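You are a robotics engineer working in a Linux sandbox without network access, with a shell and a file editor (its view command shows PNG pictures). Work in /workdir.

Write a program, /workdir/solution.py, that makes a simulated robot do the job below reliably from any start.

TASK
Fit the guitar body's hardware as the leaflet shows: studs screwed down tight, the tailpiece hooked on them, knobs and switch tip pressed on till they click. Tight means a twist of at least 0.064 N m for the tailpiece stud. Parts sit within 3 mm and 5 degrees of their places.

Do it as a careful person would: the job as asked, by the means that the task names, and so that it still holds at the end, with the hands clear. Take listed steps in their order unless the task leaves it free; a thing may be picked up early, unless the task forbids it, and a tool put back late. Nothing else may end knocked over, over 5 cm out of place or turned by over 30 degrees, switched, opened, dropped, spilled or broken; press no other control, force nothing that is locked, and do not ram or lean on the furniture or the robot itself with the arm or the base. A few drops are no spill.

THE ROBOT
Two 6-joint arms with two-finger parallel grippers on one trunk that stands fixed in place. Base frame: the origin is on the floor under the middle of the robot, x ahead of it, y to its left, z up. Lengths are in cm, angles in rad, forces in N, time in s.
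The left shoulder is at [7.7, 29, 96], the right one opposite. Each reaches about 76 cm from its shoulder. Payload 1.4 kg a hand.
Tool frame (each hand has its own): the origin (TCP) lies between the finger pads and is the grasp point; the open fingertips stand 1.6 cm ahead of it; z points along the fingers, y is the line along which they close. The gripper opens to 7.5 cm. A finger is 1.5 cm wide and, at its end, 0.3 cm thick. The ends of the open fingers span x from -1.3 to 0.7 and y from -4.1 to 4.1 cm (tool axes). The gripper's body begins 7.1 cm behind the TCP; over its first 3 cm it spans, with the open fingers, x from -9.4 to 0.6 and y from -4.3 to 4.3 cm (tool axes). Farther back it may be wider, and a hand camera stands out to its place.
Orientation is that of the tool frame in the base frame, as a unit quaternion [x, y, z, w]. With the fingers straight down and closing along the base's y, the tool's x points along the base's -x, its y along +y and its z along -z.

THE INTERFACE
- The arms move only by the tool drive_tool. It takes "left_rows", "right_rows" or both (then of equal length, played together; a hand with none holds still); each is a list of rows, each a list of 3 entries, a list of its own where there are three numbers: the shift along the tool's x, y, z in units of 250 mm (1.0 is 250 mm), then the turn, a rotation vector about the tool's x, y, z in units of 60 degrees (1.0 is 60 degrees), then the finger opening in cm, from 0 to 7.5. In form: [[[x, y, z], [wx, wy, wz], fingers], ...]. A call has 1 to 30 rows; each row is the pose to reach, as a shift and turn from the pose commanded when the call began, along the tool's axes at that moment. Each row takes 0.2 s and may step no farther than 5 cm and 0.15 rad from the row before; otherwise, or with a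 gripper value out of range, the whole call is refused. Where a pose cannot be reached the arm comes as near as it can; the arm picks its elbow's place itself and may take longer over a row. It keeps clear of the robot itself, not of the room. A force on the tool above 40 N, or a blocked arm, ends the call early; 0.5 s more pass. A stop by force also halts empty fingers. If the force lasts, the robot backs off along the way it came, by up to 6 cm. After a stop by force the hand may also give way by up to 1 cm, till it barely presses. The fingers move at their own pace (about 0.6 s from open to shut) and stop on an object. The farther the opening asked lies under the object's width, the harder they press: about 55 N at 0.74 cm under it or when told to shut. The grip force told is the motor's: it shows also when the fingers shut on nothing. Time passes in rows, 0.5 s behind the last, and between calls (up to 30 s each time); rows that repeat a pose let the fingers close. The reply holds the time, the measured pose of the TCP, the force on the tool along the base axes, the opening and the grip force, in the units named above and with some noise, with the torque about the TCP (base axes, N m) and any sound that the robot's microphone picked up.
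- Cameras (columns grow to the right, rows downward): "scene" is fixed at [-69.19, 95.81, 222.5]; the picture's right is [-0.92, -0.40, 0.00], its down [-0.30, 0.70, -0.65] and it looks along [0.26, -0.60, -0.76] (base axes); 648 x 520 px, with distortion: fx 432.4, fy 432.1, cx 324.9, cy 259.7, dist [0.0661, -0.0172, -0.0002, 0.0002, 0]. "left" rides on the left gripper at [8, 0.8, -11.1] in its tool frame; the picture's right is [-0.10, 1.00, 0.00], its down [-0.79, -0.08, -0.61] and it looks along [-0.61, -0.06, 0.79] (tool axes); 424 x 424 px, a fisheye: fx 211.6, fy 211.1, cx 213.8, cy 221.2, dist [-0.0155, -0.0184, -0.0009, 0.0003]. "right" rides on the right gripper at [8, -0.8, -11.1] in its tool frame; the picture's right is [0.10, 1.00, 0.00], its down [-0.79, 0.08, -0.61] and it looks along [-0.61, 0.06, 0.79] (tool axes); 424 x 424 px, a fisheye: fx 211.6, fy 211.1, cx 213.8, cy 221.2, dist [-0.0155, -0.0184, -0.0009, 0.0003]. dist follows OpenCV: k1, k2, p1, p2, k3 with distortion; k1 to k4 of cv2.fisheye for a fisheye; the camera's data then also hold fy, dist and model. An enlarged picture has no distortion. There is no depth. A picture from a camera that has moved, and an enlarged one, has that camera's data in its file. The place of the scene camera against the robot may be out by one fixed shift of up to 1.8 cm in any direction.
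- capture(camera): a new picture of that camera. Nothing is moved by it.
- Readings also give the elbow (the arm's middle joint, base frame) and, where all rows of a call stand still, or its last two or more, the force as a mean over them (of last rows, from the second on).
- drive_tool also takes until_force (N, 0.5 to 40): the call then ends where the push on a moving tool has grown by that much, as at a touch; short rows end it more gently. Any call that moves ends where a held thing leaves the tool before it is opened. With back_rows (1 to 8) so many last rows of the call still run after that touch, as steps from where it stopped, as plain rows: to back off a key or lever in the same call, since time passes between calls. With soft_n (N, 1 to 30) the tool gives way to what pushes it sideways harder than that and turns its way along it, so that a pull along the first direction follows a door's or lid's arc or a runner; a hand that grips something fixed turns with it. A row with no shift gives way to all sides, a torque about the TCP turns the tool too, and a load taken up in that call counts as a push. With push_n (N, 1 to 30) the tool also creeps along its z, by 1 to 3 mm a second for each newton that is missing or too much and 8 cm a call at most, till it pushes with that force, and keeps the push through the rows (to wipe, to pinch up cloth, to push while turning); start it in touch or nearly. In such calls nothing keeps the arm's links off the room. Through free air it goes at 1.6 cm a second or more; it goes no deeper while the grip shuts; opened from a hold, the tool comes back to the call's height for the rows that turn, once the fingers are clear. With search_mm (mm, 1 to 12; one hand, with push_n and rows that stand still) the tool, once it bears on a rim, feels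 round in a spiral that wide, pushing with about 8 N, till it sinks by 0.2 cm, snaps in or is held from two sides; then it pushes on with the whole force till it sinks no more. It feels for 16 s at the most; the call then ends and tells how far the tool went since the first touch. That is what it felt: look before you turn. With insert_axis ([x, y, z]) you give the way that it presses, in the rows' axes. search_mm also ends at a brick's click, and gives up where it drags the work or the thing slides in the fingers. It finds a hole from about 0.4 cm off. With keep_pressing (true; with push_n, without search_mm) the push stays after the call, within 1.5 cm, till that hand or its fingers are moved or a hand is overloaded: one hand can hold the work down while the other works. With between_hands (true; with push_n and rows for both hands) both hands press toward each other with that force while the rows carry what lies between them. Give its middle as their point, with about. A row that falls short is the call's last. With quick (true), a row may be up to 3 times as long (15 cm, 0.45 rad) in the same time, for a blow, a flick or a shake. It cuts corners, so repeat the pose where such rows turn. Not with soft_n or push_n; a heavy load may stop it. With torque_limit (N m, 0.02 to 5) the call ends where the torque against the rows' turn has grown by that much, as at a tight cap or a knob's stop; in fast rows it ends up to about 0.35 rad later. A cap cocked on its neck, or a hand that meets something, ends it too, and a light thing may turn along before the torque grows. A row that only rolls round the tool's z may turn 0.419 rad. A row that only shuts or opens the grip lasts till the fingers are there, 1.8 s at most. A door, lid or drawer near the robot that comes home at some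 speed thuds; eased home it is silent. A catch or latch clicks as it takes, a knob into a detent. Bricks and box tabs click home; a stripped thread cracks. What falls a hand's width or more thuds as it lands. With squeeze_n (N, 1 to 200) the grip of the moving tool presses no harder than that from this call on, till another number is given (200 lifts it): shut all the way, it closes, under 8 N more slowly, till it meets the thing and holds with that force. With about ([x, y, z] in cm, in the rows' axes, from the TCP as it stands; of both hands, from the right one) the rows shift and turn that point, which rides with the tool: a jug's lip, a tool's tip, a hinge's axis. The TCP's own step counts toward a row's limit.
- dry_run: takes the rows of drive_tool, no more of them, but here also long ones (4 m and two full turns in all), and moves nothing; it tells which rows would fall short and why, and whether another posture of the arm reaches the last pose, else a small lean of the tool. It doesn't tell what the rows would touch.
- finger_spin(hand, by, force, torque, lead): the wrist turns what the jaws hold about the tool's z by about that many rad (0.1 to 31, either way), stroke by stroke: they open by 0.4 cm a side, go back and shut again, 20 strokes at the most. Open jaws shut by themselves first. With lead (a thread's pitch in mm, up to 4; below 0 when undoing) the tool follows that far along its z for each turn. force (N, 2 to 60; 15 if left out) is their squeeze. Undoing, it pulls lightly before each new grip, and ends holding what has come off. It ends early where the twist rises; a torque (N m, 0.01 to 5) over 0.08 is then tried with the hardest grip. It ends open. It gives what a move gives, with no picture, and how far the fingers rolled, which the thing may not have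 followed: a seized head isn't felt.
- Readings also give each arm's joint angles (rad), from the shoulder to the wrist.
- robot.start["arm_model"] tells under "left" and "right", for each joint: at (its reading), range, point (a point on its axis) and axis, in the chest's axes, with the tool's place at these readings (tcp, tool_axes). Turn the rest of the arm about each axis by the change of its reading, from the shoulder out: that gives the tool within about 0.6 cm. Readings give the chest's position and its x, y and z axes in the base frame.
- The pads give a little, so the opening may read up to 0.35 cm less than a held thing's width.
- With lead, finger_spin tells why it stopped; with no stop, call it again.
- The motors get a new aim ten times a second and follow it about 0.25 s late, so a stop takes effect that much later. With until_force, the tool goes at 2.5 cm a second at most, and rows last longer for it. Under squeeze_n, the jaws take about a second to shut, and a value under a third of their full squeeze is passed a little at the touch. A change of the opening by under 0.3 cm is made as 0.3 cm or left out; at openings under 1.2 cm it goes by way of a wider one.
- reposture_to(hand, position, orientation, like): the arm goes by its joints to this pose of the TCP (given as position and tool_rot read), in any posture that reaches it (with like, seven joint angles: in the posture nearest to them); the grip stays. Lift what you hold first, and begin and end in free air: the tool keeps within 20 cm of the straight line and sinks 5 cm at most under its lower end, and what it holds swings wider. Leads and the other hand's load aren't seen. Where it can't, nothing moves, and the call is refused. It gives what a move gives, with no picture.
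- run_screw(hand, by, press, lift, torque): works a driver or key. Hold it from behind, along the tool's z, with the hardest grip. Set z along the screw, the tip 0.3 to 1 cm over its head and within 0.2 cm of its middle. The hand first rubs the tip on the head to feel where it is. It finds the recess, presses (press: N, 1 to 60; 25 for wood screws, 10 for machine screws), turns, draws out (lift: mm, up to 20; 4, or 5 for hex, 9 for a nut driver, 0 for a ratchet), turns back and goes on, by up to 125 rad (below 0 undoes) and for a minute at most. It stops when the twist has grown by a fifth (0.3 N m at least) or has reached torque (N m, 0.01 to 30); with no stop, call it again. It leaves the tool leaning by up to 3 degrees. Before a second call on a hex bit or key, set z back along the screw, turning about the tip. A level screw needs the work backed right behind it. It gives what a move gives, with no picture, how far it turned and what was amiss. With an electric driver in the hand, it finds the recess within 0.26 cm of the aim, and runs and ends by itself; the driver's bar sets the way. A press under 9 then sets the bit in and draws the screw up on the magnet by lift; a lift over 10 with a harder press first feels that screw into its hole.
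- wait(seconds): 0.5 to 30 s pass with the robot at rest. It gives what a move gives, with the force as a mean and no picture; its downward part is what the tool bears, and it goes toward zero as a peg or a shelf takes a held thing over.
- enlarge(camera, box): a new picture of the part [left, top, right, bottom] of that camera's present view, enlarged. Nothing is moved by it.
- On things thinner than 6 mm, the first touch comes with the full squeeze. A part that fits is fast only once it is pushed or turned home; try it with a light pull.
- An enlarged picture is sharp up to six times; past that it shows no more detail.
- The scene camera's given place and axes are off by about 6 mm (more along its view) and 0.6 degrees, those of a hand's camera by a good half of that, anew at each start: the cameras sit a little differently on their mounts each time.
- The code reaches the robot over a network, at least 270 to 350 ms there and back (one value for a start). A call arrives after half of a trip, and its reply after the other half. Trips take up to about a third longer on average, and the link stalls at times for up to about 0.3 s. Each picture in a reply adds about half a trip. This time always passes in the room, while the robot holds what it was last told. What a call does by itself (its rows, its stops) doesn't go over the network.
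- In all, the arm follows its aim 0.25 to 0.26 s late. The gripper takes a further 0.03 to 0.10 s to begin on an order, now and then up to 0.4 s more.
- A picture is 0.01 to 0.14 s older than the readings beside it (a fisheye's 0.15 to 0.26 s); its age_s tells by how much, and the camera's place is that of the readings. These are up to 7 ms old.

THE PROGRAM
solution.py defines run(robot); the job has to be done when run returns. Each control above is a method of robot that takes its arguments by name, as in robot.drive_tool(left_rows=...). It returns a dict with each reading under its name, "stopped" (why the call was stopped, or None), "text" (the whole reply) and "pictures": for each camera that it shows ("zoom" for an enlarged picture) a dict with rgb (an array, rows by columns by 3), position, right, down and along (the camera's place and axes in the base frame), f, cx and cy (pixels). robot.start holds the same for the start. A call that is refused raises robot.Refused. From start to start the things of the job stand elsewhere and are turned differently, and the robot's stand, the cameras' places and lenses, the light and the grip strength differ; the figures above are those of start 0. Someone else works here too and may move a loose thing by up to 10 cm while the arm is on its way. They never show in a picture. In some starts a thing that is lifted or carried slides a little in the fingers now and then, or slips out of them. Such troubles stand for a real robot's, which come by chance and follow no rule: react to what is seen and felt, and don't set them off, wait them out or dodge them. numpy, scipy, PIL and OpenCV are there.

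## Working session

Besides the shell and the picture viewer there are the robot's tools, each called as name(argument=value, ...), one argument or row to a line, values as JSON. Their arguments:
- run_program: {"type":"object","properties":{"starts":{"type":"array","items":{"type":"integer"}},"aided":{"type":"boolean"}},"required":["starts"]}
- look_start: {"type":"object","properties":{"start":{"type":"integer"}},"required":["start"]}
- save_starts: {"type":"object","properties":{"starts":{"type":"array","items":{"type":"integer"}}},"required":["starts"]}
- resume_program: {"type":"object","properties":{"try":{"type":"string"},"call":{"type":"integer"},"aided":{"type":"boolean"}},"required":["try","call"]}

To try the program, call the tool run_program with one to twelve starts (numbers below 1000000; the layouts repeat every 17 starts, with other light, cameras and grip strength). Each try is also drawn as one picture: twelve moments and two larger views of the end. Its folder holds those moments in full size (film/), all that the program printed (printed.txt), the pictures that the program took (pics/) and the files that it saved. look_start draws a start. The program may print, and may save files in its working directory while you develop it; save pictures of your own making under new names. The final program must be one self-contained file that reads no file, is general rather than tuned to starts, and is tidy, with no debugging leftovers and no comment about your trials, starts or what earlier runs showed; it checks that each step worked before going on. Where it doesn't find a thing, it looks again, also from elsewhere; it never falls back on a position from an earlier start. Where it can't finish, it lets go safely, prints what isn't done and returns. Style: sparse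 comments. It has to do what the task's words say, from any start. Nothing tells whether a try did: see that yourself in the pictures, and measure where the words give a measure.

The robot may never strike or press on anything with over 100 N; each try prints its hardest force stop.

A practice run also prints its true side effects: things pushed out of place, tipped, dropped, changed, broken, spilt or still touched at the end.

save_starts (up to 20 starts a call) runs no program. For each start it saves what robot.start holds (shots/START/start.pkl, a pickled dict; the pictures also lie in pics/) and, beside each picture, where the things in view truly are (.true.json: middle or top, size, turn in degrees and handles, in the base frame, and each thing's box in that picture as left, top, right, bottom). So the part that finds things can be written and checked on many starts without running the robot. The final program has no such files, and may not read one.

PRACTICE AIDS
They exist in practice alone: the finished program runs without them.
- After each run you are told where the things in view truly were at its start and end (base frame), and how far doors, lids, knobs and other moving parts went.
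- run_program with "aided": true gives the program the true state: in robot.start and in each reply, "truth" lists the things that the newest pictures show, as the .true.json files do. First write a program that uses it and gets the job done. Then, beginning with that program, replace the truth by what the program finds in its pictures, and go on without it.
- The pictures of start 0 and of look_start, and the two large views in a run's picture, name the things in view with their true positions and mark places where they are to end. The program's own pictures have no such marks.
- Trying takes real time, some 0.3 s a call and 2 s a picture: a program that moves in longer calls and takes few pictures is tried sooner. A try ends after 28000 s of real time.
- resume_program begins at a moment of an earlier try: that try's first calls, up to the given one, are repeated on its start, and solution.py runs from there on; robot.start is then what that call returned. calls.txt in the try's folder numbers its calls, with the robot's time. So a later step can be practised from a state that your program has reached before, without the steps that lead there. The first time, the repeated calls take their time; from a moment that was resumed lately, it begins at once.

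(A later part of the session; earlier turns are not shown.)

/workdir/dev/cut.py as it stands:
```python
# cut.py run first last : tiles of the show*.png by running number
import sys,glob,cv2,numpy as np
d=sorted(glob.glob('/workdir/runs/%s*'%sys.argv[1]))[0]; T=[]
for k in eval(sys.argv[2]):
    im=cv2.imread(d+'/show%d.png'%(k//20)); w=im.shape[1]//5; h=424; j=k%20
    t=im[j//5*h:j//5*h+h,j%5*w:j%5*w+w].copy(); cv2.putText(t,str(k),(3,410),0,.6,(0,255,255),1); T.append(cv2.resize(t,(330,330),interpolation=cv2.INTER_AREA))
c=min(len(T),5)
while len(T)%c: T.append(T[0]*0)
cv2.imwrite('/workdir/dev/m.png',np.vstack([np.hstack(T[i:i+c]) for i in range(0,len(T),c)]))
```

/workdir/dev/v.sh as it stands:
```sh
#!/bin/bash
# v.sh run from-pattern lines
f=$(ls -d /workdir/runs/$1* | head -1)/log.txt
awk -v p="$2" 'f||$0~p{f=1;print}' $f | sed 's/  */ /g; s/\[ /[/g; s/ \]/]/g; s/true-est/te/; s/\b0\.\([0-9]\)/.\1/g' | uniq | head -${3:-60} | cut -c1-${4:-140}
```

```bash
cd /workdir/dev; ./v.sh 044_start45 "seat 2" 175 150
```

```text
== seat 2 stud real 274
 locate stud .68 [-16.83 23.24 -3.78] ax h-73 t90.3 te [.13 -.09 -.02] y106 t90 #168
 pick l 11.8 y16 t29 r0 o4.0 
 hover .54 shown 1.00 [.01 .03 -.01 1.67 .49 -.02]
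 down [0. -0. .02 -0. .25 .12]
 regard .57 w2.11 [-.06 -0. .02 1.55 .48 1.61] te [.02 -.18 .09] y165 t89 #182
 regard .61 w2.11 [.01 -0. .01 .27 -.01 -.44] te [.01 -.03 -.07] y50 t90 #186
 locate stud .49 [7.17 7.11 .64] ax h139 t90.3 te [.03 -.06 .06] y50 t90 #194
 locate stud .52 [7.18 7.12 .64] ax h139 t90.7 te [.02 -.07 .06] y50 t90 #198
 pick l 1.6 y-40 t-48 r0 o3.1 s
 hover .67 shown 1.00 [.02 -.01 .03 1.51 1.82 .89]
 down [-.01 -.04 .02 0. -.07 .12]
 regard .69 w1.20 [-.04 -0. -.02 .17 -.22 .16] te [-.06 -.07 .02] y50 t90 #211
 regard .64 w1.20 [-0. -0. -0. .13 -.11 .12] te [-.02 -.08 -.05] y131 t2 #215
 regard .43 w1.20 [.03 .02 .02 .01 .08 .01] te [.02 -.03 -0.] y131 t1 #222
 feed .02 [-.07 -.01 -0. -.41 .2 -0.] z -.18 [1. -1. -2.] #226
 feed -.08 [-.05 -.01 .04 -.4 .13 0.] z -.14 [3. 1. -3.] #229
 feed -.18 [-.05 -.01 .04 -.4 .13 0.] z -.14 [3. 1. -3.] #229
 feed -3.00 [-.12 -.1 -.03 -.28 .3 -0.] z -.21 [1. 0. -1.] #231
 regard .46 w1.20 [-.01 .02 0. -.12 .2 -.11] te [.05 -.06 -.04] y132 t0 #233
 inspect .75 [0. 0. .76 -.18 -.18 .02] te [-.01 -.09 -.05] y132 t0 #239 t431
20/.08 17/.07 23/.03 19/.05 17/.06 17/.08 18/.07 22/.06 17/.04 15/.04 18/.05 #288 stopped in row 15 (left hand): the held thing left the tool; the com
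0/-.05 #292 stopped in row 13 (left hand): the held thing left the tool; the commanded pose is now the measured one
0/-.09 inspect .69 [.02 -.05 .02 -2.3 -.88 .02] te [-.01 -.07 -.01] y131 t0 #297 t586
checkpoint s3 call 297 t 586.6
== seat 3 stud real 573
 sight l .43 n=302 [-.09 -.06 0. 0. .55 -.15]
 locate stud .61 [16.32 26.77 -3.77] ax h-136 t90.4 te [-.12 -.02 -.03] y44 t90 #301
 pick l 7.4 y43 t-26 r0 o2.0 s
 hover .61 shown 1.00 [-.08 .13 .05 -.54 .56 .67]
 down [.04 .01 -.02 .23 -.31 .15]
 regard .71 w1.18 [-.03 -.01 -.04 .08 -.26 .15] te [-.07 -.16 -.08] y133 t90 #315
 regard .66 w1.18 [.01 0. -0. .07 -.04 .13] te [.04 -0. -.05] y-27 t90 #319
 locate stud .68 [-6.83 7.08 .64] ax h79 t90.2 te [.03 -.03 .06] y-12 t90 #328
 pick l 1.5 y-100 t-51 r0 o3.1 s
 hover .71 shown 1.00 [-.02 -.02 .02 .84 -.16 -.55]
 down [-.02 -.06 .03 .22 -.05 -.27]
 regard .82 w1.20 [-.04 .01 -.02 .01 -.77 .01] te [.08 -.09 -.06] y-11 t90 #339
 regard .76 w1.20 [0. 0. -0. -.07 -.03 -.06] te [-.02 -.1 -.1] y54 t0 #342
 regard .64 w1.20 [0. -0. 0. .01 .06 .01] te [.06 -.08 -.04] y54 t0 #346
 feed .02 [.02 -.01 .18 -.13 .06 0.] z -.00 [-2. 0. 1.] #355
 feed -.08 [.02 -.01 .18 -.13 .06 0.] z -.00 [-2. 0. 1.] #355
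 feed -.18 [.02 -.04 .08 -.21 0. -0.] z -.10 [-2. 0. 2.] #356
 feed -3.00 [.06 -.01 .12 -.17 -.02 0.] z -.06 [2. -0. 0.] #358
 regard .50 w1.20 [.01 .03 .01 -.03 .16 -.03] te [.06 -.1 -.1] y53 t0 #360
 inspect .76 [-0. -.02 .8 -.29 .01 .03] te [.01 -.07 -.09] y53 t0 #366 t714
24/.09 18/.07 18/.08 20/.10 20/.05 18/.11 22/.12 20/.07 20/.08 20/.07 20/.07 27/.21 #420 stopped in row 11 (left hand): the held thing left the tool; 
0/-.06 #424 stopped in row 12 (left hand): the held thing left the tool; the commanded pose is now the measured one
0/-.12 inspect .68 [.02 .04 .1 -.58 -.61 -.02] te [.01 -.13 -.09] y52 t0 #429 t881
checkpoint s4 call 429 t 881.4
== seat 4 tailpiece real 792
 locate tailpiece .59 [6.95 26.25 -1.4] ax h0 t1.0 te [-.05 -.1 0.] y-91 t0 #433
 pick l .4 y0 t-9 r0 o3.5 s
 hover .56 shown 1.00 [.03 -.02 -.01 -.4 -1.96 .06]
 down [-.01 .01 .04 -.01 -.12 -.37]
 regard .53 w1.66 [.04 0. -.02 -.48 1.55 -.62] te [-.03 -.09 .01] y-91 t0 #447
 regard .53 w1.66 [-.02 -.02 -0. 1.03 -.59 .3] te [-.01 -.08 .03] y-90 t1 #450
 regard .60 w1.63 [0. -.02 0. -.22 -.01 .45] te [-0. .01 -.03] y-90 t1 #456
 feed 1.15 [.03 1.13 .01 -.22 -.07 -.08] z .15 [-3. 2. -0.] #460
 feed .80 [0. .99 .02 -.03 -.23 -.08] z .16 [-1. 3. -1.] #463
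 feed .45 [.05 .53 0. -.34 -.62 .06] z .14 [-2. 2. -0.] #466
 feed .10 [.04 .14 .03 -.89 -.7 .11] z .17 [-0. 1. -0.] #469
 feed -2.00 [.07 -.11 .07 -1.11 -.84 -.03] z .21 [-3. 5. -3.] #470
 feed -4.00 [.09 -.18 .07 -1.14 -.78 -.01] z .21 [-5. 7. -4.] #471
 regard .54 w1.63 [-0. .04 0. -.5 -.54 -.06] te [-0. -0. -.04] y-90 t1 #474
 inspect .59 [-.02 .05 -.02 .47 -.98 .13] te [.03 -.01 -.1] y-90 t0 #478 t957
checkpoint s5 call 478 t 957.2
== seat 5 bridge real 861
 locate bridge .73 [7.05 31.58 -1.51] ax h-1 t1.1 te [-.05 -.03 .01] y-91 t0 #481
 pick l .4 y-1 t-3 r0 o3.2 s
 hover .55 shown 1.00 [.04 .01 -.06 -.58 -1.56 -.03]
 down [.04 .02 .05 .01 -.28 -.29]
 regard .55 w1.32 [.01 -.04 .09 1.58 -.15 -.65] te [-.14 -.09 .07] y-91 t0 #494
 regard .59 w1.32 [-.01 .01 -.01 -.42 -.22 .2] te [-.16 -.04 .09] y-91 t2 #497
 regard .54 w1.32 [.01 -0. -.01 .16 -.14 .06] te [-.05 -.06 .07] y-90 t2 #502
 feed 1.54 [.04 .05 .73 -.03 -.04 -.12] z 1.47 [-0. -2. -2.] #513
 feed 1.34 [.06 -.01 .59 -.23 .04 -.04] z 1.33 [-1. -0. 1.] #516
 feed 1.14 [-0. -.03 .48 -.13 .18 -.19] z 1.22 [-3. 1. 1.] #518
 feed .94 [.06 -.02 .18 -.01 .21 .21] z .92 [-2. 1. 0.] #520
 feed .74 [.05 -0. .02 .06 .32 .05] z .76 [-3. 0. 2.] #523
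 feed -3.00 [.01 -.19 .02 -.13 .19 -.1] z .76 [1. 0. 0.] #525
 regard .59 w1.32 [.01 -.01 -.02 .75 -.58 .19] te [-.06 .05 .09] y-90 t2 #527
 inspect .66 [-.01 -0. .05 -.84 -.8 -.03] te [.02 .03 -.03] y-90 t0 #531 t1039
checkpoint s6 call 531 t 1039.3
== seat 6 knob real 930
 locate knob .74 [-10.13 -22.33 -2.61] ax h133 t0.0 te [.03 -.02 .01] y-116 t0 #535
 pick r .0 y-59 t-3 r0 o4.3 s
 hover .79 shown 1.00 [.02 -.07 0. -.18 0. -3.41]
 down [-0. .03 -.02 .04 -.13 .3]
 regard .64 w2.28 [-.21 -0. -.05 .64 .19 -.03] te [.09 .04 .09] y-99 t1 #548
 regard .69 w2.28 [-.01 0. .01 0. -.08 -.01] te [.02 -.06 -.03] y-69 t0 #551
 regard .66 w2.28 [0. .01 0. -.23 .16 .01] te [-.03 -.03 -.07] y-67 t1 #556
 feed 1.33 [.01 -.01 .76 .01 -.07 0.] z 1.39 [-3. -3. 2.] #559
 feed 1.10 [.01 -.03 .41 -.19 .12 -0.] z 1.04 [-1. -1. 2.] #562
 feed .86 [.03 -.01 .3 -.27 .18 -0.] z .93 [-2. -2. 1.] #563
 feed .63 [.02 -.01 .12 -.46 .43 0.] z .75 [-1. -2. 1.] #565
 feed -3.00 [-.05 .01 -.11 -.25 .18 0.] z .52 [1. 1. 2.] #567
 regard .69 w2.28 [-.01 -.01 0. .23 -.22 -.01] te [.03 -.03 -.08] y-73 t1 #569
 inspect .71 [.01 -.02 .12 .15 .28 -.01] te [.02 -.03 -.02] y-73 t0 #575 t1115
 press 6 [.06 -.02 .06] [1. 2. 8.] 
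 press 12 [.09 -.05 -.03] [1. 3. 12.] 
 press 18 [.08 -.06 -.09] [-1. -1. 15.] 
 #584 heard: snap
 press 24 [.1 -.07 -.23] [-1. -1. 20.] snap
 inspect .61 [-.05 .02 .05 1.13 2.15 .01] te [.06 -.06 -.05] y-72 t0 #588 t1136
checkpoint s7 call 588 t 1136.8
== seat 7 knob real 1011
 locate knob .82 [10.66 -34.99 -3.6] ax h161 t0.3 te [-.06 -.16 0.] y-1 t0 #591
 pick r .5 y60 t-21 r0 o4.3 s
 hover .79 shown 1.00 [-.07 .06 .05 .33 -.19 -.09]
 down [.05 -0. -.02 -.02 -.05 .02]
 regard .80 w2.30 [-.01 0. -.01 .26 .1 -.1] te [-.04 -.21 -.05] y-2 t1 #605
 regard .76 w2.30 [-.01 -.01 0. .26 -.22 -.1] te [.06 -.08 -.01] y14 t0 #608
 regard .78 w2.30 [0. .01 -0. -.33 .08 .13] te [-.02 -.03 -.01] y13 t1 #611
 feed 1.33 [0. -.04 .67 .16 .78 -0.] z 1.30 [-0. -1. 1.] #622
 feed 1.10 [.03 .08 .62 .4 .84 -0.] z 1.25 [-2. -4. 3.] #625
 feed .86 [-.03 0. -.18 -.09 .94 -0.] z .45 [-2. -2. 1.] #628
 feed .63 [.01 .06 .23 .21 .58 -0.] z .86 [1. 3. -2.] #631
 feed -3.00 [-.19 .1 0. .28 .57 0.] z .63 [1. 3. -0.] #633
 regard .73 w2.28 [0. -0. -0. .02 .01 -0.] te [.06 -.11 -0.] y20 t1 #635
 inspect .73 [.01 -.01 .19 .21 0. -0.] te [.02 -.05 -.09] y20 t0 #641 t1230
 press 6 [.02 -.04 .1] [1. 2. 8.] 
 press 12 [.06 -.08 -.01] [0. 1. 11.] 
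 press 18 [.04 -.13 -.07] [2. 4. 16.] 
 #651 right hand out of reach, approached as far as the arm can: row 2 (row 2: the arm would meet the robot's body; short by .9 cm and .017 rad)
Trying again: the right arm fell short
 #653 heard: snap
 inspect .72 [0. -.02 .09 -.03 .26 -.01] te [.03 -.05 -.09] y21 t0 #656 t1254
 press 6 [.08 -.04 -.01] [4. 6. 9.] 
 press 12 [.1 -.08 -.07] [3. 5. 12.] 
 press 18 [.04 -.14 -.15] [3. 2. 16.] 
 #666 right hand out of reach, approached as far as the arm can: row 2 (row 2: the arm would meet the robot's body; short by .8 cm and .017 rad)
Trying again: the right arm fell short
 inspect .72 [.01 -.02 .07 .07 .21 -.03] te [.03 -.04 -.07] y21 t0 #671 t1278
 press 6 [-.08 -.05 -.03] [4. 4. 8.] 
 press 12 [-.04 -.12 -.09] [0. 1. 12.] 
 press 18 [-.07 -.17 -.19] [-1. -1. 13.] 
 #683 right hand out of reach, approached as far as the arm can: row 2 (row 2: the arm would meet the robot's body; short by .8 cm and .017 rad)
Trying again: the right arm fell short
 inspect .70 [.01 -.02 .07 -.02 .15 -0.] te [.02 -.05 -.07] y21 t0 #688 t1305
 press 6 [-0. .01 -.04] [4. 7. 9.] 
 press 12 [-.05 -.04 -.11] [3. 5. 12.] 
 press 18 [-.07 -.11 -.16] [1. 2. 14.] 
 #697 right hand out of reach, approached as far as the arm can: row 2 (row 2: the arm would meet the robot's body; short by .7 cm and .017 rad)
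Trying again: the right arm fell short
 inspect .71 [.01 -.02 .07 .06 .2 -0.] te [.03 -.05 -.07] y21 t0 #702 t1328
 press 6 [-.04 -.04 -0.] [2. 2. 8.] 
 press 12 [-0. -.09 -.09] [3. 4. 12.] 
 press 18 [-.03 -.15 -.14] [-0. -0. 14.] 
 #712 right hand out of reach, approached as far as the arm can: row 2 (row 2: the arm would meet the robot's body; short by .7 cm and .017 rad)
Trying again: the right arm fell short
 inspect .68 [.01 -.01 .09 .17 .08 -.01] te [.02 -.06 -.09] y21 t0 #717 t1352
 press 6 [-.02 -.02 -0.] [-1. -2. 6.] 
 press 12 [-.04 -.12 -.09] [-4. -5. 9.] 
 press 18 [-.05 -.11 -.14] [-0. -2. 15.] 
 #727 right hand out of reach, approached as far as the arm can: row 2 (row 2: the arm would meet the robot's body; short by .8 cm and .017 rad)
Trying again: the right arm fell short
 inspect .69 [0. -.03 .07 -.1 .13 -.01] te [.03 -.04 -.07] y21 t0 #732 t1375
 press 6 [.05 -.04 -.03] [1. 2. 8.] 
 press 12 [-.03 -.06 -.11] [0. 2. 12.] 
 press 18 [-.03 -.12 -.15] [-0. 0. 15.] 
 #742 right hand out of reach, approached as far as the arm can: row 2 (row 2: the arm would meet the robot's body; short by .7 cm and .017 rad)
Trying again: the right arm fell short
 inspect .67 [.01 -.02 .1 .16 .13 .01] te [.03 -.05 -.1] y21 t0 #747 t1399
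 press 6 [.03 -.04 -0.] [2. 3. 7.] 
 press 12 [.11 -.11 -.05] [2. 3. 11.] 
 press 18 [.12 -.16 -.14] [1. 2. 15.] 
 #756 right hand out of reach, approached as far as the arm can: row 2 (row 2: the arm would meet the robot's body; short by .7 cm and .017 rad)
Trying again: the right arm fell short
 inspect .71 [.01 -.02 .09 -.05 .2 -.01] te [.03 -.05 -.09] y21 t0 #761 t1421
 press 6 [.04 -.12 -.04] [-0. -2. 7.] 
 press 12 [.01 -.13 -.11] [0. -1. 11.] 
 press 18 [-0. -.17 -.17] [-1. -3. 14.] 
 #771 right hand out of reach, approached as far as the arm can: row 2 (row 2: the arm would meet the robot's body; short by .9 cm and .017 rad)
Trying again: the right arm fell short
```

```bash
cd /workdir/dev; ./v.sh 044_start52 "" 400 150 | grep -v "^ feed\|^ press\|^ lead\|^ down"
```

```text
 sight l .66 n=596 [-1.33 .38 .28 -1.56 -1.66 3.21]
 sight l .66 n=511 [.45 -.38 .3 -.19 -.4 .07]
 fingers l .82 [-.33 .58 .46 .06 0. .16]
 sight l .65 n=383 [-.12 -.02 .24 -.13 -.28 -.15]
 sight r .62 n=547 [.21 .63 -.39 .18 -.35 -1.15]
 sight r .63 n=419 [-.01 .35 .12 -.06 .06 .02]
 fingers r .79 [-.15 -.15 -.26 .02 -.07 .1]
 sight r .62 n=394 [.22 -.04 .15 .3 -.25 .24]
 sight r .72 n=248 [-.25 -.24 .26 -.26 .31 .18]
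 sight r .87 n=58 [.27 .15 -.02 .1 -.1 .13]
survey [('parts board', .82), ('stud', .79), ('tailpiece', .6), ('bridge', .79), ('stud', .84), ('knob board', .79), ('knob', .67), ('knob', .67), ('p
checkpoint s0 call 68 t 128.9
== seat 0 pickup real 137
 locate pickup .80 [16.21 -25.2 -3.22] ax h46 t2.1 te [-.01 -.05 -.08] y137 t0 #71
 pick r .4 y46 t-12 r0 o5.4 s
 hover .71 shown 1.00 [.24 .03 .08 -2.71 -.31 -.09]
 regard .70 w3.48 [.05 -0. -.01 -.59 .17 -.06] te [-.23 -.06 -.14] y137 t1 #84
 #85 stopped in row 15 (right hand): the held thing left the tool; the commanded pose is now the measured one
Trying again: the right arm was held up (stopped in row 15 (right hand): the held thing left the tool; the commanded pose is now the measured one)
 locate pickup .67 [28.81 -22.4 -3.18] ax h111 t1.4 te [-.21 -.25 -.12] y21 t0 #95
 pick r 8.9 y-68 t6 r20 o6.0 
 sight r .24 n=3 [.04 -.08 .03 -.04 -.06 .05]
 hover .65 shown 1.00 [-.03 -.31 .08 -1.86 .18 -.76]
 regard .22 w3.80 [.02 -.02 -.01 2.11 .58 .32] te [-.28 -.03 -.24] y21 t1 #109
 regard .63 w3.80 [.04 -.45 -.18 17.86 .31 2.02] te [-.14 .03 -.32] y21 t1 #109
 regard .77 w3.80 [.03 .02 -.05 -.44 .28 -.25] te [-.03 -.06 .03] y51 t1 #113
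 locate pickup .79 [-3.43 14.08 1.1] ax h138 t0.1 te [.03 -.13 .1] y49 t0 #124
 pick l .3 y-41 t-17 r0 o5.3 s
 hover .79 shown 1.00 [.05 -.03 .04 -.19 -.38 .08]
 regard .69 w3.45 [.04 -0. 0. .19 .27 .39] te [-.06 -.02 -.04] y49 t0 #134
 regard .65 w3.45 [.01 .01 -.01 -.22 .09 -.01] te [0. .01 .01] y90 t1 #137
 regard .73 w3.45 [-.01 -0. -0. .02 -.1 -.02] te [-.02 -.07 -.01] y90 t1 #141
 regard .81 w3.45 [-.01 0. -.01 .08 -.25 -.14] te [.01 -.01 -.03] y90 t1 #162
 inspect .91 [.02 .04 .04 -.09 -.43 -.3] te [-.01 -.07 -.05] y90 t0 #166 t304
checkpoint s1 call 166 t 304.8
== seat 1 pickup real 281
 locate pickup .29 [7.95 -17.68 1.11] ax h0 t1.4 te [-2.25 3.63 .09] y109 t0 #174
 locate pickup .73 [3.77 -15.11 1.11] ax h170 t0.6 te [.03 -.04 .09] y80 t0 #177
 pick r .0 y-9 t-6 r0 o5.4 s
 hover .81 shown 1.00 [.1 .01 .07 .31 -.14 -.05]
 regard .62 w3.48 [-0. -.04 .03 .55 .32 .73] te [-.09 .08 0.] y80 t0 #190
 regard .78 w3.48 [-.02 .02 -.04 -.08 -.64 -.43] te [.03 -.08 -.04] y91 t0 #193
 regard .82 w3.48 [0. 0. -.01 .05 .02 -.01] te [-.03 -.02 -.02] y90 t1 #197
 regard .83 w3.48 [0. 0. 0. -.1 -.1 -.01] te [-.06 -.09 -.02] y90 t1 #217
 inspect .88 [.04 -.05 .09 .08 -.31 0.] te [.06 0. -.11] y90 t0 #221 t403
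checkpoint s2 call 221 t 403.3
== seat 2 stud real 370
 locate stud .59 [-7.75 36.5 -3.77] ax h164 t91.1 te [.05 -.15 -.03] y-17 t90 #225
 pick l 9.5 y89 t-15 r0 o4.3 
 sight l .00 n=0 [0. 0. 0. 0. 0. 0.]
 hover .23 shown .88 [-.13 -.03 -.02 -.36 -1.61 3.97]
 regard .27 w2.17 [.08 -.03 .01 -.24 .05 2.29] te [.1 -.17 .1] y-131 t90 #239
 regard .50 w2.17 [-.15 .01 .59 -4.79 3.82 9.12] te [.12 -.65 .48] y-131 t90 #239
 regard .41 w2.17 [.02 .01 -.06 2.43 .35 1.62] te [-.26 -.08 .5] y11 t97 #242
 locate stud .66 [-7.32 6.69 .64] ax h78 t88.5 te [.12 -.14 .06] y-13 t90 #251
 pick l 1.5 y-101 t-48 r0 o3.1 s
 hover .66 shown 1.00 [.07 -.08 -0. .97 -.26 -3.51]
 regard .60 w1.20 [-.02 -.01 -.04 -.05 -.76 -.04] te [.02 -.01 -.03] y-16 t90 #266
 regard .76 w1.20 [.02 .01 .01 .04 -.26 .04] te [-0. -.07 -.03] y70 t1 #269
 regard .70 w1.20 [-0. .01 -0. -.04 -.09 -.04] te [-.02 -.08 .02] y70 t1 #274
 regard .50 w1.20 [.03 .03 .02 -.04 .12 -.03] te [.04 -.09 -.05] y69 t0 #284
 inspect .80 [-0. -.01 .81 -.08 -.19 -.01] te [-.01 -.07 -.1] y69 t0 #290 t532
22/.07 26/.10 20/.07 22/.03 19/.05 16/.05 21/.05 19/.07 21/.08 19/.04 25/.03 #337 stopped in row 13 (left hand): the held thing left the tool; the com
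0/-.07 #341 stopped in row 11 (left hand): the held thing left the tool; the commanded pose is now the measured one
0/-.07 inspect .77 [-.01 .01 .05 -.78 -.13 -.01] te [-0. -.11 -.04] y69 t0 #346 t680
checkpoint s3 call 346 t 680.8
== seat 3 stud real 651
 locate stud .58 [20.29 20.19 -3.73] ax h-102 t89.5 te [.01 .06 -.07] y78 t90 #350
 pick l 5.3 y77 t-9 r0 o3.1 s
 hover .64 shown 1.00 [.06 .17 .05 .29 -.07 .8]
 regard .64 w1.20 [.02 -.03 .01 .16 -.13 .92] te [-.04 -.17 -.06] y177 t90 #364
 regard .68 w1.20 [-0. -0. -.01 .02 -.51 .06] te [.08 -.05 -0.] y11 t90 #367
 locate stud .77 [-3.1 14.34 .64] ax h100 t90.0 te [-0. -.09 -.04] y10 t90 #376
 pick l 1.4 y-79 t-51 r0 o3.1 s
 hover .77 shown 1.00 [-.03 -.03 -.01 1.57 .25 -1.24]
 regard .77 w1.20 [-.01 0. -0. .07 -.32 .06] te [.13 0. .04] y8 t90 #388
 regard .74 w1.18 [.04 0. .02 0. .12 0.] te [-.01 -.12 -.09] y90 t1 #391
 regard .64 w1.18 [0. 0. 0. -.05 .1 -.04] te [.02 -.13 -.1] y90 t0 #395
 regard .61 w1.18 [-.01 0. -.01 -.07 -.16 -.05] te [.1 -.12 -.17] y91 t0 #417
 inspect .80 [-.01 -0. .81 .23 -.1 0.] te [.13 -.07 -.1] y91 t0 #423 t820
21/.03 22/.06 24/.06 15/.07 10/.05 20/.08 17/.10 15/.11 20/.07 20/.09 20/.07 45/.25 #474 stopped in row 13 (left hand): the held thing left the tool; 
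0/-.08 inspect .78 [.02 .01 .02 -.16 -.33 .05] te [.1 -.09 -.01] y90 t0 #479 t970
checkpoint s4 call 479 t 970.0
== seat 4 tailpiece real 880
 locate tailpiece .62 [6.97 26.16 -1.37] ax h0 t1.3 te [.03 -.11 -.03] y-90 t0 #483
 pick l .6 y0 t-24 r0 o3.5 s
 hover .61 shown 1.00 [-.05 -0. .07 .67 -.09 -.05]
 regard .59 w1.60 [.04 -.04 .02 .74 .12 .16] te [.11 -.01 -.11] y-90 t1 #495
 regard .46 w1.60 [.02 -.02 .02 1.16 .39 -.3] te [.05 -.02 -.04] y-90 t1 #498
 regard .52 w1.60 [-.01 0. .01 -.44 -.04 .17] te [.11 -.08 -.05] y-89 t1 #502
 regard .55 w1.60 [-.04 .01 -.01 -.26 -.54 .3] te [.07 -.06 -.06] y-90 t1 #522
 inspect .60 [-0. .03 -0. -.6 -.59 -.04] te [.11 -.11 -.11] y-90 t0 #526 t1045
checkpoint s5 call 526 t 1045.8
== seat 5 bridge real 941
 locate bridge .84 [7.02 31.48 -1.54] ax h0 t0.2 te [-.02 -.03 .04] y-90 t0 #529
 pick l .4 y0 t-8 r0 o3.2 s
 hover .56 shown 1.00 [-.01 .02 .06 -.21 -.62 0.]
 regard .51 w1.32 [.04 -.01 -.02 .1 .28 .02] te [.05 -.11 .01] y-90 t0 #543
 regard .61 w1.32 [.02 .01 .02 -.53 -1.06 .1] te [.04 -.05 -.07] y-91 t1 #546
 regard .59 w1.32 [.01 .01 -.01 -.81 -.05 .18] te [.08 -.07 -.01] y-90 t1 #550
 regard .63 w1.32 [-.01 -0. -.01 .19 -.3 -.07] te [.11 -.07 -.08] y-90 t1 #576
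 inspect .62 [-.01 .03 .11 .09 -.22 .18] te [.11 -.1 -.09] y-90 t0 #580 t1131
checkpoint s6 call 580 t 1131.5
== seat 6 knob real 1010
 locate knob .70 [-14.4 -27.69 -2.51] ax h11 t0.4 te [0. -.06 -.09] y-39 t0 #584
 pick r 1.3 y0 t18 r0 o4.3 s
 hover .69 shown 1.00 [-.01 -.02 -.04 -.22 -.02 .66]
 regard .66 w2.27 [0. .01 0. -.07 .13 -.02] te [.02 -.01 -.04] y-39 t2 #596
 regard .70 w2.27 [0. -.01 0. -0. -.08 -0.] te [.1 -.06 .04] y-38 t1 #599
 regard .69 w2.27 [-0. 0. -0. -.07 -.1 -.02] te [.04 -.06 .03] y-39 t0 #606
 regard .71 w2.27 [0. 0. -0. -.03 -.1 -.01] te [.1 -.07 .02] y-38 t0 #629
 inspect .64 [.03 0. .13 .15 .05 -.01] te [.1 -.05 -.03] y-38 t0 #635 t1226
 #643 heard: snap
 inspect .58 [-.05 .06 .1 1.56 1.35 .01] te [.07 -.09 -.1] y-36 t0 #647 t1246
checkpoint s7 call 647 t 1246.2
== seat 7 knob real 1111
 locate knob .67 [-4.46 -34.19 -3.03] ax h-54 t39.2 te [-.04 -.06 .03] y64 t40 #650
 pick r 2.2 y-54 t18 r0 o4.3 s
 hover .75 shown 1.00 [-.02 -.06 -.03 .95 -.82 1.32]
 regard .74 w2.35 [-.07 .02 -.03 -1.2 -.66 .46] te [.02 .07 .08] y64 t38 #661
 regard .67 w2.35 [.01 -.01 0. .1 .31 -.05] te [.13 -.17 -.03] y-139 t0 #665
 regard .68 w2.35 [-.01 .01 -0. -.12 -.08 .05] te [.12 -.16 .08] y-138 t0 #669
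 regard .72 w2.35 [0. -0. 0. -.01 -.01 0.] te [.13 -.26 -.03] y-136 t0 #686
 inspect .62 [.04 .01 .22 .02 .15 -.03] te [.1 -.08 -.12] y-136 t0 #692 t1330
 #703 heard: snap
 inspect .64 [.02 .01 .06 .11 .24 .02] te [.11 -.08 -.06] y-134 t0 #707 t1355
checkpoint s8 call 707 t 1355.0
== seat 8 knob real 1204
 locate knob .69 [6.65 -26.56 -3.61] ax h34 t0.6 te [-.05 -.09 .01] y-173 t0 #710
 pick r .1 y-15 t-3 r0 o4.3 s
 hover .74 shown 1.00 [-0. -.04 .02 .06 -.14 .02]
 regard .66 w2.33 [-.04 0. .02 .3 -.2 -.02] te [-.02 -.02 .05] y-173 t1 #724
 regard .63 w2.33 [-.01 0. 0. -.01 -.21 -0.] te [-.04 .01 -.04] y-173 t0 #727
 regard .60 w2.33 [-0. -0. 0. .03 -.07 -0.] te [.02 -.08 .05] y-172 t0 #731
 regard .65 w2.33 [0. -0. 0. -.01 .08 0.] te [.02 -.11 .01] y-176 t0 #750
 inspect .67 [.03 0. .23 .02 .04 -.07] te [.09 -.08 -.13] y-176 t0 #756 t1438
 #765 heard: snap
 inspect .56 [-.06 .06 .22 .96 2.48 .05] te [.15 -.12 -.22] y-176 t0 #769 t1459
checkpoint s9 call 769 t 1459.3
== seat 9 switch tip real 1296
 locate switch tip .55 [5.95 -20.79 -3.95] ax h22 t84.6 te [-.05 -.06 -.05] y96 t85 #772
 pick r 7.6 y-82 t15 r0 o3.7 
 hover .55 shown 1.00 [0. -.04 -0. -.27 .65 -.36]
 regard .14 w1.73 [-.11 -.02 -.08 1.93 .03 -1.26] te [.07 .02 .17] y140 t100 #786
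 regard .72 w1.73 [-.3 .11 -.38 7.39 -27.11 -17.98] te [-.01 .03 .01] y140 t100 #786
 regard .79 w1.73 [0. -.01 0. -.11 -.01 .24] te [.12 -.11 -0.] y7 t88 #790
 locate switch tip .84 [6.86 14.03 .44] ax h-83 t84.9 te [.04 -.08 -.04] y5 t85 #801
 pick r 1.8 y96 t-48 r0 o2.7 s
 hover .88 shown 1.00 [.02 .05 .02 .7 .07 -.45]
 regard .54 w0.85 [-.1 -.07 -.01 -.04 -.28 -.03] te [0. -.1 -.13] y14 t85 #816
 regard .58 w0.85 [-.01 -.01 -0. -.05 -.03 -.04] te [.16 .09 -.19] y173 t10 #820
 regard .57 w0.85 [-0. 0. -0. -.05 -.03 -.03] te [.16 .09 -.16] y173 t9 #827
 regard .52 w0.85 [.06 .04 .04 -0. -.08 -0.] te [.11 -.05 -.18] y173 t7 #844
 regard .62 w0.85 [0. 0. 0. -.01 -.05 -.01] te [.1 -.12 -.16] y173 t9 #852
 regard .56 w0.85 [0. -0. 0. -.01 -.04 -.01] te [.12 -.15 -.2] y173 t10 #873
 regard .54 w0.85 [-0. -0. -0. -.01 -.06 -.01] te [.14 -.11 -.14] y173 t9 #879
 regard .43 w0.85 [.04 .02 .02 -0. -.05 -0.] te [.08 -.06 -.16] y171 t11 #902
 regard .49 w0.85 [-0. 0. -0. -.02 -.05 -.02] te [.08 -.15 -.15] y171 t12 #909
 regard .34 w0.85 [.06 .01 .03 -0. -.02 0.] te [.03 -.24 -.21] y170 t19 #926
 regard .80 w0.85 [-.47 .01 -.14 .29 -19.36 .5] te [.01 -.01 .03] y170 t19 #926
 regard .73 w0.85 [-0. 0. -.01 -.03 -.48 -.05] te [-.01 .01 .07] y169 t2 #932
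 regard .73 w0.82 [.01 -.01 .02 .02 1. .04] te [.02 -0. .06] y168 t1 #949
 straighten [.01 .02 -0.] z 1.45
 inspect .29 [-.07 -.02 -.09 .19 2.6 0.] te [1.65 .81 -1.15] y-162 t85 #956 t1794
Trying again: the switch tip is not seen in its place
 locate switch tip .68 [-7.42 -11.75 .44] ax h90 t85.0 te [.02 0. -.04] y-162 t85 #959
 pick l 4.4 y-89 t-45 r0 o1.6 s
 hover .86 shown 1.00 [.02 -.06 .06 -.75 -.01 .18]
 regard .45 w0.82 [-.19 -.06 -.13 -.03 -.37 -.03] te [.37 -.19 -.09] y-169 t90 #974
 regard .46 w0.82 [-.01 .03 -0. .08 -.25 .07] te [-.03 -.02 -.27] y-27 t8 #977
 regard .59 w0.82 [0. 0. 0. -.01 -.11 -.01] te [.03 .03 -.31] y-27 t7 #983
 regard .59 w0.82 [-0. -0. 0. .07 -.05 .06] te [-.01 .02 -.23] y-27 t7 #997
 regard .60 w0.82 [-0. 0. 0. .01 -.04 .01] te [.01 -.02 -.31] y-28 t6 #1005
 regard .58 w0.82 [-0. 0. 0. -.02 -.04 -.02] te [-.03 -.03 -.34] y-28 t6 #1025
 regard .58 w0.82 [-0. 0. 0. .01 -0. .01] te [-0. .02 -.32] y-28 t6 #1029
 regard .56 w0.82 [0. -.01 0. .2 -.12 .17] te [-.01 -.02 -.25] y-29 t6 #1052
 regard .58 w0.82 [-0. 0. -0. .03 -.12 .02] te [.05 .1 -.29] y-29 t6 #1059
 regard .57 w0.82 [-0. 0. -0. .01 -.11 .01] te [-.04 .27 -.49] y-30 t6 #1076
 regard .60 w0.82 [-0. .01 0. -.12 .23 -.11] te [-.06 .24 -.45] y-29 t4 #1084
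 regard .62 w0.82 [0. 0. 0. -.01 .16 -.01] te [-.05 .24 -.39] y-30 t4 #1104
 regard .60 w0.82 [0. 0. 0. -.08 .11 -.06] te [.02 .04 -.28] y-30 t4 #1112
 regard .55 w0.82 [-0. .01 0. -.22 .11 -.19] te [-.05 .19 -.48] y-30 t4 #1129
 sight l .34 n=107 [.1 .04 .16 .01 .61 .43]
 regard .61 w0.82 [-0. 0. 0. -.12 -.02 -.1] te [.21 .21 -.43] y-30 t3 #1135
 regard .62 w0.82 [-0. -0. -0. .05 -.16 .04] te [-0. .17 -.36] y-30 t3 #1155
Trying again: the switch tip did not go in
 regard .68 w0.82 [-0. 0. 0. -.07 -.04 -.06] te [-.05 .18 -.46] y-30 t3 #1159
 regard .57 w0.82 [-0. 0. -0. -.06 -.1 -.05] te [.05 -.24 -.01] y173 t86 #1163
 locate switch tip .84 [-.07 13.78 .44] ax h82 t85.6 te [.07 -.03 -.04] y173 t85 #1170
 pick l 1.3 y-97 t-50 r0 o2.7 s
 hover .80 shown 1.00 [-0. -.01 -.01 -.09 .01 .62]
 regard .21 w0.88 [.03 -.06 -.01 -.01 .01 -.01] te [.05 -.19 .24] y-26 t83 #1185
 regard .67 w0.88 [-.39 -.19 .06 8.07 .39 5.7] te [.07 .14 -.05] y-26 t83 #1185
 regard .78 w0.88 [-0. -0. -0. 0. 0. 0.] te [.04 -.05 -.05] y-21 t82 #1188
 locate switch tip .86 [-.19 14.31 .44] ax h80 t85.4 te [-.01 -.06 -.04] y-27 t85 #1195
 pick l 1.3 y-99 t-50 r0 o2.7 s
 hover .85 shown 1.00 [-.04 -.01 -.01 -.53 .1 -.23]
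 regard .17 w0.85 [.02 -.02 0. -0. .01 -0.] te [.02 -.12 .18] y-55 t84 #1207
 regard .54 w0.85 [-.19 -.17 -.39 7.04 -5.08 4.84] te [0. -.3 -.15] y-55 t84 #1207
 regard .48 w0.82 [.06 -.02 .04 -.07 .37 .05] te [.12 -.27 -.11] y-48 t78 #1210
 locate switch tip .83 [.12 13.97 .44] ax h83 t85.5 te [-.02 -.02 -.04] y-23 t85 #1219
 pick l 1.3 y-96 t-51 r0 o2.7 s
 hover .83 shown 1.00 [-.02 -.02 -0. -.43 .05 -.12]
 regard .48 w0.82 [-.08 -.03 -.06 -.03 .03 -.02] te [.1 -.13 -.07] y-17 t85 #1230
 regard .80 w0.82 [-0. -0. -0. -.02 .01 -.02] te [-.03 .03 -.16] y62 t5 #1234
 regard .81 w0.82 [0. 0. 0. -.02 .01 -.02] te [.02 -.02 -.14] y62 t5 #1241
 regard .80 w0.82 [0. 0. 0. -.02 .01 -.01] te [-.05 -0. -.19] y62 t4 #1262
 straighten [-.07 .01 -0.] z 1.51
 inspect .82 [-.02 .01 .62 -2.55 -2.81 -0.] te [.09 .03 .04] y62 t4 #1269 t2321
 #1278 heard: snap
 inspect .81 [-0. .01 0. -.26 -.41 -0.] te [.03 .07 .05] y62 t0 #1282 t2342
checkpoint s10 call 1282 t 2342.4
== review
 inspect .89 [-.02 -0. .03 .06 -.23 -.21] te [.03 .07 -.04] y90 t0 #1285 t2347
 inspect .81 [.06 -.04 -.03 -.29 -.8 .04] te [.06 -.01 .01] y90 t0 #1286 t2347
 inspect .79 [-.06 -0. .09 -1.22 .2 -0.] te [.08 .07 -.03] y62 t0 #1287 t2347
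 inspect .73 [.02 .09 .07 1.64 -.81 .01] te [.08 -.14 -.06] y69 t0 #1290 t2352
 inspect .80 [0. .08 .06 1.27 -.46 -0.] te [.12 -.13 -.05] y90 t0 #1291 t2352
 inspect .70 [.01 .08 -.09 2.24 -2.16 -.22] te [.12 -.02 -.02] y-90 t0 #1292 t2352
 inspect .81 [.04 .01 -.03 1.72 -1.56 .31] te [.07 -.06 .05] y-90 t0 #1293 t2352
 inspect .72 [-.03 -0. .05 -.18 .01 .05] te [.07 .04 -.05] y-36 t0 #1294 t2352
 inspect .72 [-.02 .02 .05 -.02 -.45 -.04] te [.16 .01 -.05] y-134 t0 #1295 t2352
 inspect .66 [.05 -.03 .13 -1.78 -2.09 -.03] te [.1 .03 -.12] y-176 t0 #1296 t2352
undone [] real 2301
```

```bash
cd /workdir/dev; grep "locate\|hover\|regard\|inspect" ../runs/044_start52/log.txt | grep -n "" | grep "#786\|#816\|#974\|#1185\|#1230" | cut -c1-60; python3 cut.py 044_start52 "[79,80,81,82,83,84,85,86,87,88,89,90,92,94,95,96,97,98,99,100]"
```

```text
89:  regard 0.14 w1.73 [-0.11 -0.02 -0.08  1.93  0.03 -1.26]
90:  regard 0.72 w1.73 [ -0.3    0.11  -0.38   7.39 -27.11 -
94:  regard 0.54 w0.85 [-0.1  -0.07 -0.01 -0.04 -0.28 -0.03]
110:  regard 0.45 w0.82 [-0.19 -0.06 -0.13 -0.03 -0.37 -0.03
130:  regard 0.21 w0.88 [ 0.03 -0.06 -0.01 -0.01  0.01 -0.01
131:  regard 0.67 w0.88 [-0.39 -0.19  0.06  8.07  0.39  5.7 
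140:  regard 0.48 w0.82 [-0.08 -0.03 -0.06 -0.03  0.03 -0.02
```

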